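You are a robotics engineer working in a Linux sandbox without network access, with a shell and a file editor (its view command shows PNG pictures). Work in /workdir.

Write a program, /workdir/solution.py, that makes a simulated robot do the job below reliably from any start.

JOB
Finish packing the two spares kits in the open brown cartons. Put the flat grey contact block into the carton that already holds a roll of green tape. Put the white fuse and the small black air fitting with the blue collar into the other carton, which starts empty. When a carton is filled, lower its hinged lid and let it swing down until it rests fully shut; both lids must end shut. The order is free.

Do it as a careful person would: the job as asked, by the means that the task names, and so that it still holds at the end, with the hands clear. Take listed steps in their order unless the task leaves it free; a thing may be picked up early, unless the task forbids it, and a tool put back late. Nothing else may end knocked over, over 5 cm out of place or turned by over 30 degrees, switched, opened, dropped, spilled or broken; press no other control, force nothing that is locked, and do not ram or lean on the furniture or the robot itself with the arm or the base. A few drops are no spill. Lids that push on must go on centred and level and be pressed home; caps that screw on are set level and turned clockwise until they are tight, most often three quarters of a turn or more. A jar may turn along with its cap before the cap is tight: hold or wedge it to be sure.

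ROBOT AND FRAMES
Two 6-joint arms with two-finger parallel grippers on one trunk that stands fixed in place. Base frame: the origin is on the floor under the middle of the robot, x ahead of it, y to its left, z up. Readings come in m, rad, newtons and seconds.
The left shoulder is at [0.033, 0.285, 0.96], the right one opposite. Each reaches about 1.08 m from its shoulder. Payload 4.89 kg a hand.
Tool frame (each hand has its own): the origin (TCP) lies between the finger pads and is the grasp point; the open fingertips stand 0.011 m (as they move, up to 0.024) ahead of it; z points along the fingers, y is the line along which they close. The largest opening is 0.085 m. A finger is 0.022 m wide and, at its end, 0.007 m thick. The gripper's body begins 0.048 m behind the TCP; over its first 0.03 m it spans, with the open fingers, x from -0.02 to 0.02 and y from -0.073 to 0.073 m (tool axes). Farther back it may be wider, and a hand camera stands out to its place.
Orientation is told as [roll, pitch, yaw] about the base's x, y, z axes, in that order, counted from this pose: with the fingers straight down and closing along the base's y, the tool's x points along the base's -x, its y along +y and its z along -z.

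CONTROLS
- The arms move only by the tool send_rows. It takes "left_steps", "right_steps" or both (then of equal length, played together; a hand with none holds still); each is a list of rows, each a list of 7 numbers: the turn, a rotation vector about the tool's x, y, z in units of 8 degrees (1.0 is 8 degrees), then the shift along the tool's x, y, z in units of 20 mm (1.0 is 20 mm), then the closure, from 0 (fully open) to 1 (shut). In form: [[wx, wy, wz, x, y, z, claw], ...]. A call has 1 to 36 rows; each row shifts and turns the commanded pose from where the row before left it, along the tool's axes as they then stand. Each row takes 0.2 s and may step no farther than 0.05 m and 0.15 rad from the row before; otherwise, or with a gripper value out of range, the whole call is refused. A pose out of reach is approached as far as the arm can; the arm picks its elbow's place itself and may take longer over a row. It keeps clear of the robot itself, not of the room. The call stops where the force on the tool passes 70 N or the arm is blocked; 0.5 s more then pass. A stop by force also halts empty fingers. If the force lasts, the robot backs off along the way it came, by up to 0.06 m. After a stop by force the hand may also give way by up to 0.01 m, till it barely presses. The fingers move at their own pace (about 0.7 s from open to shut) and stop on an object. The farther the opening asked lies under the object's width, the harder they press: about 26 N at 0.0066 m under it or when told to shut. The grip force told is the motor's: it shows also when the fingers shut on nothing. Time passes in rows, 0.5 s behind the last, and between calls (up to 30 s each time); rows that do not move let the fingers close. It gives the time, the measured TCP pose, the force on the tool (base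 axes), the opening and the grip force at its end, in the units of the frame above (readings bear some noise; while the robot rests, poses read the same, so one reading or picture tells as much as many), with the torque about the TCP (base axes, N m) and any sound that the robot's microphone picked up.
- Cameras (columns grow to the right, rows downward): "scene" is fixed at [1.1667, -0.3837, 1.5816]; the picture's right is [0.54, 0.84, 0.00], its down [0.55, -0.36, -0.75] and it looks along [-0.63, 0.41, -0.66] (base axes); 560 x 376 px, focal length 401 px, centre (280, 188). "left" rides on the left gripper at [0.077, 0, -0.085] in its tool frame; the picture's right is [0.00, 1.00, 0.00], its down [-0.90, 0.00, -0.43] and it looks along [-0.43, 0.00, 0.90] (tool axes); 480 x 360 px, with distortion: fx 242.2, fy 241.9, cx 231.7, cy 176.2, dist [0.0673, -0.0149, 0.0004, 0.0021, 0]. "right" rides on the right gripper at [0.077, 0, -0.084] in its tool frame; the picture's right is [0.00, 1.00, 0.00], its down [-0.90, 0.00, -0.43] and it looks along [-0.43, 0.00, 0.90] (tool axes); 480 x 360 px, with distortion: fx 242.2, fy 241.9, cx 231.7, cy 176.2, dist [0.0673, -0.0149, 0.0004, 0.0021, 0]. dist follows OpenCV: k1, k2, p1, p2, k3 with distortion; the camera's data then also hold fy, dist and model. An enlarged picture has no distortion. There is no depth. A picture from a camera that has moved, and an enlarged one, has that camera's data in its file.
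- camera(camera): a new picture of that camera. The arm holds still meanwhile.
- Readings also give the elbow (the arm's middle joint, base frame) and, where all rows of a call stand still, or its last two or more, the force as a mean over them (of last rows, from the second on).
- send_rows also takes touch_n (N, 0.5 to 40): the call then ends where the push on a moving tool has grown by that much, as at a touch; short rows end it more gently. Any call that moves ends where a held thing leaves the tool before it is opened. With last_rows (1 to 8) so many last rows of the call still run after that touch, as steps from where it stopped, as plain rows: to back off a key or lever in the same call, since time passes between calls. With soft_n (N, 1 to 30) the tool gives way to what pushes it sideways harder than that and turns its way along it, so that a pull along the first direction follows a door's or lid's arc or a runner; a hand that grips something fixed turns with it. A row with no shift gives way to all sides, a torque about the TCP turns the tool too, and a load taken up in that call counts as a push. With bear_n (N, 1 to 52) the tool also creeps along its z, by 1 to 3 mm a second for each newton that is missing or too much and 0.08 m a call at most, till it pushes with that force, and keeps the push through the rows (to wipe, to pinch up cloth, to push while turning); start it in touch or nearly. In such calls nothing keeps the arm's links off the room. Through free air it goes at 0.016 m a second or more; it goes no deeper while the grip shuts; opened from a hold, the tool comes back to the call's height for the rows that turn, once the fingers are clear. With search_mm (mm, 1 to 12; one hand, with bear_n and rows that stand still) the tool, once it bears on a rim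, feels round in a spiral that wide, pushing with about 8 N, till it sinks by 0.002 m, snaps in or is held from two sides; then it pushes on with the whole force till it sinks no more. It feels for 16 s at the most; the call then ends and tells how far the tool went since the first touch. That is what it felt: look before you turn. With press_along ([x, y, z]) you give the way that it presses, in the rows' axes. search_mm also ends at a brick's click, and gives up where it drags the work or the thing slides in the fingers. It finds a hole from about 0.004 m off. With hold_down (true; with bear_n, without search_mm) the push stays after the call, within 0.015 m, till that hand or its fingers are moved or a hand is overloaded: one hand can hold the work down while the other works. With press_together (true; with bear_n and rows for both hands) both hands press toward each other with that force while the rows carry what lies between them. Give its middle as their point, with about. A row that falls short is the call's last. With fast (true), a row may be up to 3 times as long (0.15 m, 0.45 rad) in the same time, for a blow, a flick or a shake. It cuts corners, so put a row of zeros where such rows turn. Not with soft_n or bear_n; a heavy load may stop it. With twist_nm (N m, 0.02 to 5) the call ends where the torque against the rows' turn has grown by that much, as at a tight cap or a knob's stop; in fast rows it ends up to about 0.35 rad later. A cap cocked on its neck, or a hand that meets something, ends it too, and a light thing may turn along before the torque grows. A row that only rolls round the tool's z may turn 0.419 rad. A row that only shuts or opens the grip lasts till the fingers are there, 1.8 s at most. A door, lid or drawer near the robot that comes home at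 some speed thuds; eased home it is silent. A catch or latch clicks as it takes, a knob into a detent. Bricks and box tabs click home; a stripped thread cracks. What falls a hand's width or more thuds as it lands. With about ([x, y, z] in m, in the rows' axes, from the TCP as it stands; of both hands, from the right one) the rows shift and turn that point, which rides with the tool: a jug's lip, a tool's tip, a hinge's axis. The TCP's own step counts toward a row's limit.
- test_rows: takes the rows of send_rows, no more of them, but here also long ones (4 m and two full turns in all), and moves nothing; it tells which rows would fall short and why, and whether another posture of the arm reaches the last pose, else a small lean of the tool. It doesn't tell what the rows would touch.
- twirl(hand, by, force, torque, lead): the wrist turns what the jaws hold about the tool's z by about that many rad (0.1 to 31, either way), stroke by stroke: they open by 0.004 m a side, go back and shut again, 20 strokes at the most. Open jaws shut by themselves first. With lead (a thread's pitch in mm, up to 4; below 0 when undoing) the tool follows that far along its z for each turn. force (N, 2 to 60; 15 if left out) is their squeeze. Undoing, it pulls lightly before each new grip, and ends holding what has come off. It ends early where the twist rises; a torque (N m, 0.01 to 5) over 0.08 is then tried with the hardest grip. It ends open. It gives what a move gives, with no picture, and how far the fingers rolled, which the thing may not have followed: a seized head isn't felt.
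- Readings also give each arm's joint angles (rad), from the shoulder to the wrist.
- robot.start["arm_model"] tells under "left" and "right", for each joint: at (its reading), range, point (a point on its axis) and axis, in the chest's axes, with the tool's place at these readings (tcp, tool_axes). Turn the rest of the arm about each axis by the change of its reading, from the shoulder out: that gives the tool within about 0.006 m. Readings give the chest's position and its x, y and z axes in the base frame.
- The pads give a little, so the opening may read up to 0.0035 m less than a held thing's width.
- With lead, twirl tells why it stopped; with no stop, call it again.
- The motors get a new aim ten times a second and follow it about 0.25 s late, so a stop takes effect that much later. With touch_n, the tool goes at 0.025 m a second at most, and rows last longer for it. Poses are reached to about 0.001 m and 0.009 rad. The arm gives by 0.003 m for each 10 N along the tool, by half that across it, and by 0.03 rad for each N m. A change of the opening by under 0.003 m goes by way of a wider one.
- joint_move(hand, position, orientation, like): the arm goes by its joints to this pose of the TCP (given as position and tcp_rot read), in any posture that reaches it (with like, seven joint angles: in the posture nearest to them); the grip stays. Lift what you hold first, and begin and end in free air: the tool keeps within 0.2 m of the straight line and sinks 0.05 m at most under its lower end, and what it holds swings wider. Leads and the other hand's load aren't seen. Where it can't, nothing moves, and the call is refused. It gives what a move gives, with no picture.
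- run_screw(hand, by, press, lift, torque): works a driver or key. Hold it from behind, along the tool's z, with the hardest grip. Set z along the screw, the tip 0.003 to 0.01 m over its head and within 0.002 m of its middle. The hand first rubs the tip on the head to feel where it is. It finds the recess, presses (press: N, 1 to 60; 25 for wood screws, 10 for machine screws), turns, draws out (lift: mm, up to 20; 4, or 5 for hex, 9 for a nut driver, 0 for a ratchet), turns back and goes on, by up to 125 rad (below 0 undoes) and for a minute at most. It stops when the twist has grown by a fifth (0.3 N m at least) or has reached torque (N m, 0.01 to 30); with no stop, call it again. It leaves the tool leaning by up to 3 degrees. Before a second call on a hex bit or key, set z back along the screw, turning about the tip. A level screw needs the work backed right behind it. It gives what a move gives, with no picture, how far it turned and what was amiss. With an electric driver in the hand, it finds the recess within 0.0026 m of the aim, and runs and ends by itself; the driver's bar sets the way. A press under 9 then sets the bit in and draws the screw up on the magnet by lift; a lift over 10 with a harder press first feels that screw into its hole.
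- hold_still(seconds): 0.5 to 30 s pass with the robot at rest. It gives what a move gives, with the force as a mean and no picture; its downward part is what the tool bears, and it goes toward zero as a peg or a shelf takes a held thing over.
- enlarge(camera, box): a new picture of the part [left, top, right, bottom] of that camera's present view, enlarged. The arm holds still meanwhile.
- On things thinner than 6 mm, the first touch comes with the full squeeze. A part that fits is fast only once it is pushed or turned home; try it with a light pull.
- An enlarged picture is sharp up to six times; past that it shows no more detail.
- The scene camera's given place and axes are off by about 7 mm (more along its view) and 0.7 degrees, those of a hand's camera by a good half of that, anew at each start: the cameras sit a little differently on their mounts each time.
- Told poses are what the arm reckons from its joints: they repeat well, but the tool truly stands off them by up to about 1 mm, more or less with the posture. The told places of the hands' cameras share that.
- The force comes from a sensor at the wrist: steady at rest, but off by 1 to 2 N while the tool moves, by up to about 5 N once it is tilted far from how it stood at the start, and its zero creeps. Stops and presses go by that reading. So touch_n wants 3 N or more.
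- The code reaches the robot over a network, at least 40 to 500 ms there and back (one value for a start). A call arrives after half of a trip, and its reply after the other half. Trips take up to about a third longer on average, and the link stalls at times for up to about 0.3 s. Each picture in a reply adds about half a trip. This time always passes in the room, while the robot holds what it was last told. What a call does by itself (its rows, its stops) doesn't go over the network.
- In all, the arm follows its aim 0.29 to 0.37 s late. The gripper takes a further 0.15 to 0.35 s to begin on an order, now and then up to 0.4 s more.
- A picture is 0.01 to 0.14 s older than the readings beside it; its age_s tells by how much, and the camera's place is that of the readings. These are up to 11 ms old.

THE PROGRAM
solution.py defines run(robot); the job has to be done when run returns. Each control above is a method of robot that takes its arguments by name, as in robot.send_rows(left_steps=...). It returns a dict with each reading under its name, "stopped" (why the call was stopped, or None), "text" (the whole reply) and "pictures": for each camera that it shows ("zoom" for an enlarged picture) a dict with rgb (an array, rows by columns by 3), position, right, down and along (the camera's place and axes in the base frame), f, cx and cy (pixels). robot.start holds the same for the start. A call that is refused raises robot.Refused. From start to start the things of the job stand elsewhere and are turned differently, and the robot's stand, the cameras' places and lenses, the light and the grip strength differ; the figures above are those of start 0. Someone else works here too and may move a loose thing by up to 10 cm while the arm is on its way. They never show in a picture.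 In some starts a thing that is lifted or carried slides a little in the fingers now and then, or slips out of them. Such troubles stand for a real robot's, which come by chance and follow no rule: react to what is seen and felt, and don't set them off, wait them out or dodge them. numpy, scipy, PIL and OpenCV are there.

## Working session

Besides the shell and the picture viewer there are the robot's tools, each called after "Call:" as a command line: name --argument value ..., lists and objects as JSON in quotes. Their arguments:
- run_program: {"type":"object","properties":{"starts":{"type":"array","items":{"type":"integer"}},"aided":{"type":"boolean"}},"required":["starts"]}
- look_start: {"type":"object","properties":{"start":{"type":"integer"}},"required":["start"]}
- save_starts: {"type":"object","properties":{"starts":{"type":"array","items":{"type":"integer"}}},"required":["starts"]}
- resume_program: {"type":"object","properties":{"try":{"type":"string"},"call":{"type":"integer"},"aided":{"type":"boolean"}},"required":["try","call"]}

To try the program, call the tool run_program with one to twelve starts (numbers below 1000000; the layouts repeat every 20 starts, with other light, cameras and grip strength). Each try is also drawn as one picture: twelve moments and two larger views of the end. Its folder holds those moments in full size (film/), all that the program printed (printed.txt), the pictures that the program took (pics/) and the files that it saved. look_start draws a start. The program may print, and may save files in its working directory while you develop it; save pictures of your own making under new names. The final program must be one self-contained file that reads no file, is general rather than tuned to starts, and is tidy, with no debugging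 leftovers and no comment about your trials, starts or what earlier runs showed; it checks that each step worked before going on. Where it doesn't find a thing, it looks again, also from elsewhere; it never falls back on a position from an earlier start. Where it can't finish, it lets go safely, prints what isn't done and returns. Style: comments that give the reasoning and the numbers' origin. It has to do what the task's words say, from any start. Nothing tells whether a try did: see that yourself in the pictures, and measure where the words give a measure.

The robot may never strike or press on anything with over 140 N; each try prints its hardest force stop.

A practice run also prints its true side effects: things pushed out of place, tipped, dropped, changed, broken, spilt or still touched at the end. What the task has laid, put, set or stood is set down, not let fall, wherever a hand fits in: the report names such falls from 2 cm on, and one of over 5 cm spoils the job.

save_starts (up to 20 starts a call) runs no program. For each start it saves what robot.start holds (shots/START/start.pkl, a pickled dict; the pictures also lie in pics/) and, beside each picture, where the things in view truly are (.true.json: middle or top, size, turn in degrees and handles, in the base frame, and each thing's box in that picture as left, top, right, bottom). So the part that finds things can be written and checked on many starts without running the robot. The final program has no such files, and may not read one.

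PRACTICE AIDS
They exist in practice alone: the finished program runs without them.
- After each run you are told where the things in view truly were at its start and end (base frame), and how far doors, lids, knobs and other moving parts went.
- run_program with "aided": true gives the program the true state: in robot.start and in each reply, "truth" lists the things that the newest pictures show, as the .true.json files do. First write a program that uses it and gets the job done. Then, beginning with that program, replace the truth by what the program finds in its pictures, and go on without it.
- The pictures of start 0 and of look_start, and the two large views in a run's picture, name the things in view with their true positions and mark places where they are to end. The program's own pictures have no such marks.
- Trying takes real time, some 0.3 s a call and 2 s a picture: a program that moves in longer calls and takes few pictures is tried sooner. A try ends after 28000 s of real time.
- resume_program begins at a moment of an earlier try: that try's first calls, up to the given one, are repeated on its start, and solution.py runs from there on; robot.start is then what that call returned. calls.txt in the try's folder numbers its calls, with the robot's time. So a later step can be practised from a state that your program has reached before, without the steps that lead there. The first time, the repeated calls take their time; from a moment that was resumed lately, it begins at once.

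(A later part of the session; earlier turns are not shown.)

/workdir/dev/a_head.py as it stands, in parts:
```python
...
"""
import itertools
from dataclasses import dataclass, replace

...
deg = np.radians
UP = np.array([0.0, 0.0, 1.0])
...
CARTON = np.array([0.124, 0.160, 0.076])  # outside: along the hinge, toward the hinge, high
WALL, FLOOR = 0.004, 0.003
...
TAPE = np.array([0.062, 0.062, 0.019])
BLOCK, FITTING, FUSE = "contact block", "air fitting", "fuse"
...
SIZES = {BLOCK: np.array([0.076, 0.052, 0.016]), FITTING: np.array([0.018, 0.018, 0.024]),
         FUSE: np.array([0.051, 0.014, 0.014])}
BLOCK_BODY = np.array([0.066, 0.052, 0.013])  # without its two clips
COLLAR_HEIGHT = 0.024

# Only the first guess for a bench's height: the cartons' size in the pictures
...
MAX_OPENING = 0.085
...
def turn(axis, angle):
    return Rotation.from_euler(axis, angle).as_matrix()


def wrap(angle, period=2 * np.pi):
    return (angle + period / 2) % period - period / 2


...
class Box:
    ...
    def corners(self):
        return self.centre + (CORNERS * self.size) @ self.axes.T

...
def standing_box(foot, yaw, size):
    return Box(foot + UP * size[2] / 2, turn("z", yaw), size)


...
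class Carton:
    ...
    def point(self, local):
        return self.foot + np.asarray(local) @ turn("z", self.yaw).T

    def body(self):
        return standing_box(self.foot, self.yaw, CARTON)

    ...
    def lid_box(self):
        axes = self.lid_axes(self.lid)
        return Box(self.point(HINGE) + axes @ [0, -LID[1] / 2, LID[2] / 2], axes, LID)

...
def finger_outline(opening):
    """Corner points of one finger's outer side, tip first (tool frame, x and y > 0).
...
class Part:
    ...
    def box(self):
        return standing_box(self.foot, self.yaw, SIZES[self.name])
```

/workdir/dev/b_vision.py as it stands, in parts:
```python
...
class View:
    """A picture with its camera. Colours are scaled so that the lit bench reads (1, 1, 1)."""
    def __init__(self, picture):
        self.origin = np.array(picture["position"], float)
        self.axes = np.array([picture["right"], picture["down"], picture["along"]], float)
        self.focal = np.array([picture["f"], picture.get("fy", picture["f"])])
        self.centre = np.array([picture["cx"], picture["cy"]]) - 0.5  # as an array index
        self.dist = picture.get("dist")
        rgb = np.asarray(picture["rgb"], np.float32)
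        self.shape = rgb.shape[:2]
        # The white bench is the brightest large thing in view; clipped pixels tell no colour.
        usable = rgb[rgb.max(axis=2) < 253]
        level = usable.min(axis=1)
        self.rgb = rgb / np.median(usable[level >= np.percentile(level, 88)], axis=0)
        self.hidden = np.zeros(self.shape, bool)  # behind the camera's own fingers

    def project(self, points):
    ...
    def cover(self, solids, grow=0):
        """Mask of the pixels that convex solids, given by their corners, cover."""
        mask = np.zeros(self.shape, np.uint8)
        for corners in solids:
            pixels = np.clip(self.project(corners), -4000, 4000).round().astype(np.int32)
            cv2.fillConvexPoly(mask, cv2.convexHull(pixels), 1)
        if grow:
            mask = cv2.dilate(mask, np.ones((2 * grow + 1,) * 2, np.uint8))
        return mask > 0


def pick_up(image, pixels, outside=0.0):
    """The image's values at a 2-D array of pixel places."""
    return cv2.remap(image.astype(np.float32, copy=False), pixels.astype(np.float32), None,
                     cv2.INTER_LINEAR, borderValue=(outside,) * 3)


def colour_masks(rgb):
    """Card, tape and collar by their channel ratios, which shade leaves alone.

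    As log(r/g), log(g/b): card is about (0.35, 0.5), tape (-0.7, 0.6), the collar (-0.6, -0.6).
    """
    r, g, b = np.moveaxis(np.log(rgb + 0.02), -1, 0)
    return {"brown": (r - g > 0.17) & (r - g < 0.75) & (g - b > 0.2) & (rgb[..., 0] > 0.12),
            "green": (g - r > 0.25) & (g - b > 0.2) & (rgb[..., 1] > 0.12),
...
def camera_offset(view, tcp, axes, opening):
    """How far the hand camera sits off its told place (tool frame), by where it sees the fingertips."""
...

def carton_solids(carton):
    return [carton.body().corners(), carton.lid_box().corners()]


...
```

View /workdir/dev/v.png

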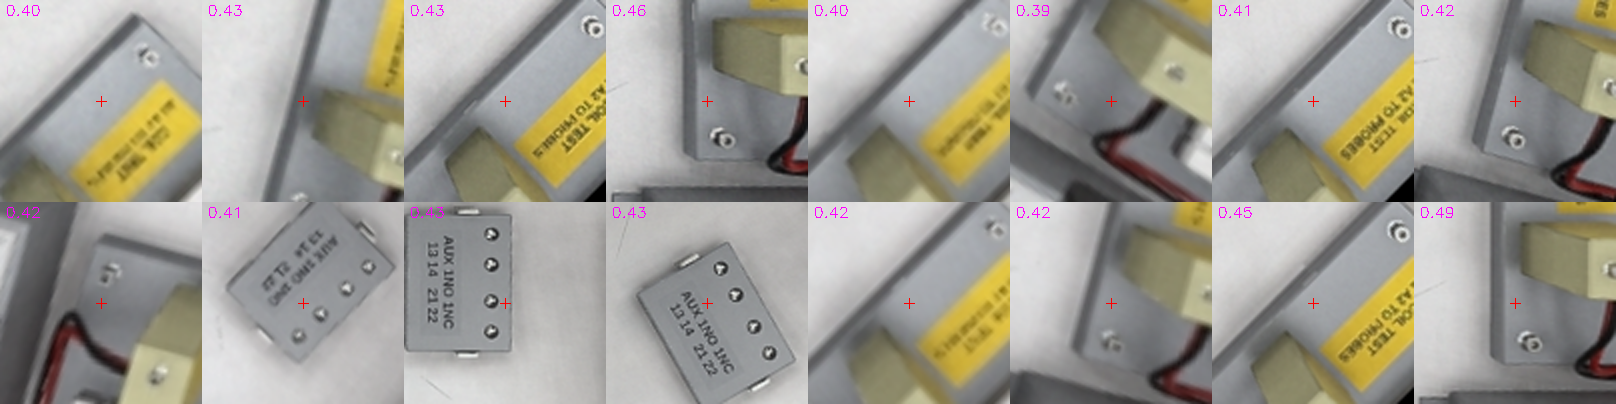

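```bash
cd /workdir && python3 - <<'EOF'
import pickle,numpy as np
print({tuple(np.round(pickle.load(open(f'shots/{i}/start.pkl','rb'))['chest position'],3)) for i in range(20)})
s=pickle.load(open('shots/0/start.pkl','rb'));print(list(s.keys()))
print([(np.round(pickle.load(open(f'shots/{i}/start.pkl','rb'))['left_position'],2).tolist(),np.round(pickle.load(open(f'shots/{i}/start.pkl','rb'))['right_position'],2).tolist()) for i in range(0,20,4)])
EOF
cat > dev/c_parts.py <<'EOF'


# ---------------------------------------------------------------- finding the parts

class Patch:
    """A view redrawn from straight above at one height: 1 mm a pixel, rows along u, columns along v."""

    def __init__(self, view, centre, yaw, reach):
        steps = np.arange(-round(reach * 1000), round(reach * 1000) + 1) / 1000
        u, v = turn("z", yaw).T[:2]
        self.points = centre + steps[:, None, None] * u + steps[None, :, None] * v
        pixels = view.project(self.points)
        self.rgb = pick_up(view.rgb, pixels)
        self.seen = ndimage.minimum_filter(pick_up(view.hidden, pixels, 1.0) < 0.01, 5)
        # The blue channel sets the grey and white parts off best from both bench and card.
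        self.shade = np.log(cv2.GaussianBlur(self.rgb[..., 2], (0, 0), 0.7) + 0.05)

    def slopes(self, full):
        """Change of shade per mm along u and v, as a share of a full edge's: no edge counts more."""
        return np.clip(np.array(np.gradient(self.shade)) / full, -1, 1) * self.seen

    def plain(self, darkest, brightest=np.inf):
        """Mask of what is colourless and of a brightness between two limits."""
        r, g, b = np.moveaxis(self.rgb, 2, 0)
        return (np.abs(r - b) + np.abs(g - b) < 0.4 * g) & (g > darkest) & (g < brightest) & self.seen


def mean_at(image, u, v, length, width):
    """For every pixel, the mean over a rectangle whose middle lies (u, v) pixels from it."""
    return np.roll(cv2.blur(image.astype(np.float32), (width, length)), (-u, -v), axis=(0, 1))


def block_score(patch, light):
    """A grey top of 66 x 52 mm with a straight edge on all four sides and calm around it."""
    along, across = patch.slopes(0.05)
    edges = ([np.abs(mean_at(along, u, 0, 1, 45)) for u in (-33, 33)]
             + [np.abs(mean_at(across, 0, v, 59, 1)) for v in (-26, 26)])
    edges = [0.2 * edge + 0.8 * ndimage.maximum_filter(edge, 3) for edge in edges]  # 1 mm of play
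    busy = np.hypot(along, across) > 0.9
    around = ([mean_at(busy, u, 0, 5, 45) for u in (-46, 46)] + [mean_at(busy, 0, v, 59, 5) for v in (-39, 39)])
    unrest = np.sort(around, axis=0)[-2]  # one side may lie near something else
    grey = mean_at(patch.plain(0.25 * light, 0.85), 0, 0, 61, 47)
    return (np.min(edges, axis=0) + np.mean(edges, axis=0) - unrest) / 2 * grey ** 3


def fuse_score(patch, light):
    """Two chrome caps, 41 mm apart and streaked along the axis, with a smooth white body between them."""
    along, across = np.abs(patch.slopes(0.1))
    streaks = [mean_at(across, u, v, 11, 7) for u in (-20, 20) for v in (-4, 4)]
    rims = [mean_at(along, u, 0, 17, 9) for u in (-20, 20)]  # a long edge has streaks, but none of these
    caps = np.minimum((np.min(streaks, axis=0) + np.mean(streaks, axis=0)) / 2, 2.5 * np.min(rims, axis=0))
    busy = np.hypot(along, across)
    around = ([mean_at(busy, u, 0, 5, 15) for u in (-39, 39)] + [mean_at(busy, 0, v, 45, 5) for v in (-15, 15)])
    unrest = (np.sort(around, axis=0)[-2] + mean_at(busy, 0, 0, 15, 5)) / 2
    return (caps - unrest) / (caps + 0.15) * mean_at(patch.plain(0.72 * light), 0, 0, 21, 7)


def match_shape(view, name, foot, reach, yaws, light):
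    """The best match of the block or the fuse within reach of a place, and its score (1 at best).

    light is the share of the bench's light that surely falls on the part.
    """
    score, height = (block_score, BLOCK_BODY[2]) if name == BLOCK else (fuse_score, SIZES[FUSE][2] / 2)
    rim = 50  # pixels that the rectangles need around a middle
    peaks = []
    for yaw in yaws:
        patch = Patch(view, foot + UP * height, yaw, reach + rim / 1000)
        scores = score(patch, light)[rim:-rim, rim:-rim]
        peaks.append([scores.max(), *patch.points[rim:-rim, rim:-rim].reshape(-1, 3)[scores.argmax()], yaw])
    peaks = np.array(peaks)
    best = peaks[peaks[:, 0].argmax()]
    # The score has a flat top, so the turns that match nearly as well are averaged.
    like = np.linalg.norm(peaks[:, 1:4] - best[1:4], axis=1) < 0.006
    weights = np.maximum(peaks[:, 0] - best[0] + 0.1, 0) * like
    yaw = best[4] + np.average(wrap(peaks[:, 4] - best[4], np.pi), weights=weights)
    return best[0], Part(name, np.average(peaks[:, 1:4], axis=0, weights=weights) - UP * height, wrap(yaw, np.pi))


def find_collar(view, near, reach):
    """The middle of the collar-sized blue spot nearest to a point, at that point's height, or None."""
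    patch = Patch(view, near, 0.0, reach + 0.02)
    blue = colour_masks(patch.rgb)["blue"] & patch.seen
    labels, _ = ndimage.label(ndimage.binary_fill_holes(ndimage.binary_closing(blue, iterations=2)))
    cut_off = ndimage.binary_dilation(~patch.seen, iterations=3, border_value=1)
    spots = []
    for label, box in enumerate(ndimage.find_objects(labels), 1):
        spot = labels[box] == label
        # The collar is 15 mm across: 180 square mm face on, 40 edge on. Push buttons have 380 and more.
        if 25 < spot.sum() < 340 and 9 < max(spot.shape) < 30 and not cut_off[box][spot].any():
            spots.append(patch.points[box][spot].mean(axis=0))
    return min(spots, key=lambda spot: np.linalg.norm(spot - near), default=None)


def find_fitting(view, foot, reach):
    """The fitting nearest to a place, standing or lying, or None."""
    collar = find_collar(view, foot + UP * SIZES[FITTING][2], reach)
    if collar is None:
        return None
    standing = Part(FITTING, collar - UP * SIZES[FITTING][2], 0.0, upright=True)
    # Were it lying, the collar would be lower on the same ray, and the black body
    # would show outside the outline of a standing one.
    ray = (collar - view.origin) / (collar - view.origin)[2]
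    low = collar + ray * (LYING_COLLAR[2] - SIZES[FITTING][2])
    patch = Patch(view, low, 0.0, 0.022)
    black = (patch.rgb.max(axis=2) < 0.4) & (patch.rgb[..., 2] > 0.7 * patch.rgb[..., 0]) & patch.seen
    sight_lines = patch.points[black][:, None] + ray * np.linspace(-0.008, 0.016, 9)[:, None]
    if np.sum(standing.box().distance(sight_lines).min(axis=1) > 0) < 25:  # of the body's 150 square mm
        return standing
    toward = low - patch.points[black].mean(axis=0)
    yaw = np.arctan2(toward[1], toward[0])
    return Part(FITTING, low - turn("z", yaw) @ LYING_COLLAR, yaw)


def find_part(view, name, foot, reach):
    """A part within reach of a place, in a view from above, or None."""
    if name == FITTING:
        return find_fitting(view, foot, reach)
    _, rough = match_shape(view, name, foot, reach, deg(np.arange(0, 180, 7.5)), light=1.0)
    score, part = match_shape(view, name, rough.foot, 0.005, rough.yaw + deg(np.arange(-12, 13, 2)), light=1.0)
    return part if score > 0.4 else None  # the parts score 0.55 and more, other things under 0.3


def shift_from(view, part):
    """How far a part lies from where it was, in a view from close by; None if it is gone or turned."""
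    if part.name == FITTING:
        collar = find_collar(view, part.collar(), 0.015)
        return None if collar is None else collar - part.collar()
    # This close, the hand takes up to 60 % of the light.
    score, now = match_shape(view, part.name, part.foot, 0.015, part.yaw + deg(np.arange(-15, 16, 3)), light=0.4)
    return now.foot - part.foot if score > 0.25 and abs(wrap(now.yaw - part.yaw, np.pi)) < deg(9) else None


def find_tape(view, carton):
    """The middle of the top of the green roll in an open carton, or None."""
    patch = Patch(view.only_into(carton), carton.point(UP * (FLOOR + TAPE[2] / 2)), carton.yaw, CARTON[1] / 2)
    roll = ndimage.binary_fill_holes(ndimage.binary_opening(colour_masks(patch.rgb)["green"] & patch.seen))
    if roll.sum() < 500:  # of its 3000 square mm
        return None
    return patch.points[roll].mean(axis=0) + UP * TAPE[2] / 2


class Clutter:
    """Whatever is not bare bench around a part. One picture tells no heights, so anything on
    the line of sight to such a pixel may be solid."""

    def __init__(self, view, part, cartons):
        known = [box.corners() for box in (replace(part.box(), size=part.box().size + 0.012),)]
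        patch = Patch(view.without(known).without(carton_solids(*cartons), grow=14), part.foot, 0.0, 0.16)
        shade = cv2.medianBlur(patch.shade, 5)  # wipes out scratches
        smooth = (np.hypot(*np.gradient(shade)) < 0.03) & patch.plain(0.5)  # shadows change far more slowly
        labels, count = ndimage.label(ndimage.binary_opening(smooth, iterations=2))
        areas = np.bincount(labels.ravel())
        self.bare = (labels > 0) & (areas[labels] > 1500)  # square mm; flat spots on things are smaller
        things = ndimage.binary_opening(patch.seen & ~self.bare, iterations=3)
        labels, _ = ndimage.label(things)
        # What is no larger than the block is one of the low parts; the rest may be the control panel.
        large = things & (np.bincount(labels.ravel())[labels] > 6000)
        self.gaps = [ndimage.distance_transform_edt(~mask) / 1000 if mask.any() else np.ones(mask.shape)
                     for mask in (things, large)]
        self.points, self.eye = patch.points, view.origin

    def distance(self, points, tall):
        """Distance of points from all things taken as 25 mm high, or from the large ones taken as 80 mm."""
        corner = self.points[0, 0]
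        height = points[..., 2] - corner[2]
        scale = np.maximum(1 - height / (self.eye[2] - corner[2]), 0.1)
        behind = self.eye[:2] + (points[..., :2] - self.eye[:2]) / scale[..., None]
        gap = ndimage.map_coordinates(self.gaps[tall], np.moveaxis((behind - corner[:2]) * 1000, -1, 0),
                                      order=0, cval=1.0)
        return np.maximum(gap * scale, height - (0.080 if tall else 0.025))
EOF
cat > dev/d_hand.py <<'EOF'


# ---------------------------------------------------------------- the hands

# A pose is [x, y, z, yaw, lean, tilt] of the TCP. With all angles zero the fingers point down and
# close along y. Lean swings the wrist toward the hand's camera, tilt toward one of the fingers.

def tool_axes(poses):
    yaw, lean, tilt = np.moveaxis(np.asarray(poses)[..., 3:], -1, 0)
    return Rotation.from_euler("yxz", np.stack([-lean, tilt, yaw], axis=-1)).as_matrix() @ np.diag([-1, 1, -1])


def moved(pose, shift):
    return pose + np.append(shift, [0, 0, 0])


def pose_with(point, at, yaw, lean, tilt=0.0):
    """The pose that puts a point of the tool frame at a place."""
    pose = np.array([*at, yaw, lean, tilt])
    return moved(pose, -tool_axes(pose) @ point)


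def in_steps(way, step):
    """The poses along a way, at most a step and 0.12 rad apart (a row may turn 0.15)."""
    poses = [way[0]]
    for start, end in zip(way, way[1:]):
        count = max(np.linalg.norm((end - start)[:3]) / step, np.linalg.norm((end - start)[3:]) / 0.12)
        poses.extend(np.linspace(start, end, max(int(np.ceil(count)), 1) + 1)[1:])
    return np.array(poses)


def hand_points(opening):
    """Points at most 6 mm apart on the edges of fingers, cable box and camera (tool frame)."""
    lines = [finger_outline(opening) * [x, y, 1] for x in (-1, 1) for y in (-1, 1)]
    for y in (-1, 1):
        lines.append(np.array([[-0.056, 0.018, -0.086], [-0.056, 0.018, -0.124]]) * [1, y, 1])
        lines.append(np.array([[0.040, 0.005, -0.115], [0.070, 0.014, -0.097], [0.090, 0.014, -0.083],
                               [0.102, 0.014, -0.107]]) * [1, y, 1])
    return np.vstack([np.linspace(a, b, int(np.linalg.norm(b - a) / 0.006) + 2)
                      for line in lines for a, b in zip(line, line[1:])])


class Setback(Exception):
    """A step did not work; the message says what was seen or felt."""


class Hand:
    def __init__(self, robot, name):
        self.robot, self.name = robot, name
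        self.side = 1 if name == "left" else -1
        self.base = np.array(robot.start["chest position"]) + [0.06, self.side * 0.42, 0]  # on the first joint's axis
        self.closure = 0.0
        self.least_opening = 0.0  # under this, what it holds is gone
        self.lens_offset, self.lens_share = np.zeros(3), 0.25
        self.read(robot.start)
        self.calibrate(robot.start["pictures"][name])

    def read(self, reply):
        pitch, tilt, yaw = Rotation.from_euler("xyz", reply[f"{self.name}_tcp_rot"]).as_euler("yxz")
        self.pose = np.array([*reply[f"{self.name}_position"], yaw, -pitch, tilt])
        self.opening = reply[f"{self.name}_gripper_width"]

    def send(self, rows, **options):
        try:
            reply = self.robot.send_rows(**{f"{self.name}_steps": rows}, **options)
        except self.robot.Refused as refusal:
            raise Setback(f"a move was refused ({refusal})") from refusal
        self.read(reply)
        return reply["stopped"]

    def move(self, way, step=0.04, touch=None):
        """Go through the poses, a step to a row. With touch (N), stop at a contact and return True."""
        poses = in_steps([self.pose, *way], step)[1:]
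        for first in range(0, len(poses), 36):
            part = np.vstack([self.pose, poses[first:first + 36]])
            axes = tool_axes(part)
            turns = Rotation.from_matrix(axes[:-1].transpose(0, 2, 1) @ axes[1:]).as_rotvec()
            shifts = np.einsum("nij,ni->nj", axes[:-1], np.diff(part[:, :3], axis=0))
            rows = np.column_stack([turns / deg(8), shifts / 0.02, np.full(len(turns), self.closure)])
            stopped = self.send(rows.tolist(), **({"touch_n": touch} if touch else {}))
            if self.least_opening and (self.opening < self.least_opening or "left the tool" in (stopped or "")):
                self.least_opening = 0.0
                raise Setback("the part slipped out of the fingers")
            if stopped and touch and "as was asked" in stopped:
                return True
            if stopped:
                raise Setback(f"the {self.name} arm stopped: {stopped}")
            if np.linalg.norm((self.pose - part[-1])[:3]) > 0.008:
                raise Setback(f"the {self.name} arm fell short")
        return False

    def feel_down(self, pose, beyond=0.012):
        """Sink to the first contact, which is expected at a pose; returns how far above it that was."""
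        # A stop acts 0.3 s late, so the last stretch goes in rows of 1.5 mm: about 7 N more at the most.
        if not (self.move([moved(pose, UP * 0.006)], step=0.004, touch=4)
                or self.move([moved(pose, -UP * beyond)], step=0.0015, touch=3)):
            raise Setback("the hand met nothing where it should have")
        return self.pose[2] - pose[2]

    def open_to(self, opening):
        self.least_opening = 0.0
        self.closure = float(np.clip(1 - opening / MAX_OPENING, 0, 1))
        self.send([[0, 0, 0, 0, 0, 0, self.closure]])

    def calibrate(self, picture):
        """Keep the camera offset from the picture that shows the fingertips most clearly."""
        offset, share = camera_offset(View(picture), self.pose[:3], tool_axes(self.pose), self.opening)
        if share > self.lens_share and np.linalg.norm(offset) < 0.015:
            self.lens_offset, self.lens_share = offset, share

    def view(self, picture):
        view, axes = View(picture), tool_axes(self.pose)
        view.origin = view.origin + axes @ self.lens_offset
        outline = finger_outline(self.opening)
        root = outline[3] * [1, 0, 1] + [0, self.opening / 2, 0]
        pieces = (np.vstack([outline[:4], root]), np.vstack([outline[3:], root, [0.02, 0, -0.07]]))
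        return view.without([self.pose[:3] + (np.vstack([piece, piece * [-1, 1, 1]]) * [1, y, 1]) @ axes.T
                             for piece in pieces for y in (-1, 1)], grow=3)

    def picture(self):
        return self.robot.camera(camera=self.name)["pictures"][self.name]

    def enlarged_view(self):
        """The middle of the picture above the fingertips, in which a far point on the tool's axis lies."""
        return self.view(self.robot.enlarge(camera=self.name, box=[92, 20, 372, 230])["pictures"]["zoom"])

    def wrist(self, poses):
        """Balls that fill the wrist (middles, radii) and the reach to spare, for an array of poses.

        The lengths are the arm model's: the wrist's last two axes cross 0.242 m behind the TCP and
        0.134 m beside the arm's plane; 0.1 m from there a link of 0.127 m runs out to the forearm.
        Upper arm and forearm are 0.817 m together.
        """
        along = tool_axes(poses)[:, :, 2]
        crossing = poses[:, :3] - 0.242 * along
        out = crossing - self.base
        swing = np.arctan2(out[:, 1], out[:, 0]) + self.side * np.arcsin(
            np.minimum(0.134 / np.hypot(out[:, 0], out[:, 1]), 1))
        ahead = np.column_stack([np.cos(swing), np.sin(swing), np.zeros(len(poses))])
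        normal = np.cross(UP, ahead)
        link = np.cross(along, normal)
        bend = crossing - 0.1 * link / np.linalg.norm(link, axis=1, keepdims=True)
        stretch = np.hypot(((bend - self.base) * ahead).sum(axis=1), (bend - self.base)[:, 2])
        middles = [crossing + back * along for back in (0.12, 0.08, 0.04, 0)] + [(crossing + bend) / 2]
        middles += [bend + self.side * out * normal for out in (0, 0.04, 0.08, 0.127)]
        return np.stack(middles, axis=1), np.array([0.042] * 3 + [0.05] * 5 + [0.065]), 0.817 - stretch
EOF
python3 - <<'EOF'
s=open('/workdir/dev/a_head.py').read()
s=s.replace("COLLAR_HEIGHT = 0.024\n","LYING_COLLAR = np.array([0.010, 0.0, 0.008])  # from the middle of a lying fitting's underside\n")
s=s.replace('''        return standing_box(self.foot, self.yaw, SIZES[self.name])
''','''        lying = self.name == FITTING and not self.upright
        return standing_box(self.foot, self.yaw, SIZES[self.name][::-1] if lying else SIZES[self.name])

    def collar(self):
        return self.foot + (UP * SIZES[FITTING][2] if self.upright else turn("z", self.yaw) @ LYING_COLLAR)
''')
s=s.replace("import itertools\n","import copy\nimport itertools\n").replace("dataclass, replace","dataclass, field, replace")
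open('/workdir/dev/a_head.py','w').write(s)
s=open('/workdir/dev/b_vision.py').read()
s=s.replace('''        return mask > 0

''','''        return mask > 0

    def without(self, solids, grow=0):
        """The same view with what the solids cover left out."""
        view = copy.copy(self)
        view.hidden = self.hidden | self.cover(solids, grow)
        return view

    def only_into(self, carton):
        """The same view with all but a carton's mouth left out."""
        view = copy.copy(self)
        mouth = Box(carton.point(UP * CARTON[2]), turn("z", carton.yaw), CARTON * [1, 1, 0])
        view.hidden = self.hidden | ~self.cover([mouth.corners()])
        return view

''',1)
s=s.replace("# behind the camera's own fingers","# pixels to be left out")
s=s.replace('''def carton_solids(carton):
    return [carton.body().corners(), carton.lid_box().corners()]''','''def carton_solids(*cartons):
    return [box.corners() for carton in cartons for box in (carton.body(), carton.lid_box())]''')
open('/workdir/dev/b_vision.py','w').write(s)
EOF
```

```text
{(np.float64(0.0), np.float64(0.0), np.float64(0.96))}
['stopped', 'text', 'time', 'left_position', 'left_tcp_rot', 'left_force', 'left_ft_torque', 'left_gripper_width', 'left_gripper_force', 'left_joint angles', 'left_elbow', 'right_position', 'right_tcp_rot', 'right_force', 'right_ft_torque', 'right_gripper_width', 'right_gripper_force', 'right_joint angles', 'right_elbow', 'chest position', 'chest axes', 'pictures', 'arm_model']
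[([0.53, 0.19, 1.18], [0.45, -0.16, 1.22]), ([0.54, 0.15, 1.17], [0.5, -0.26, 1.24]), ([0.51, 0.24, 1.19], [0.45, -0.14, 1.19]), ([0.55, 0.3, 1.17], [0.45, -0.15, 1.23]), ([0.47, 0.09, 1.19], [0.48, -0.29, 1.19])]
```

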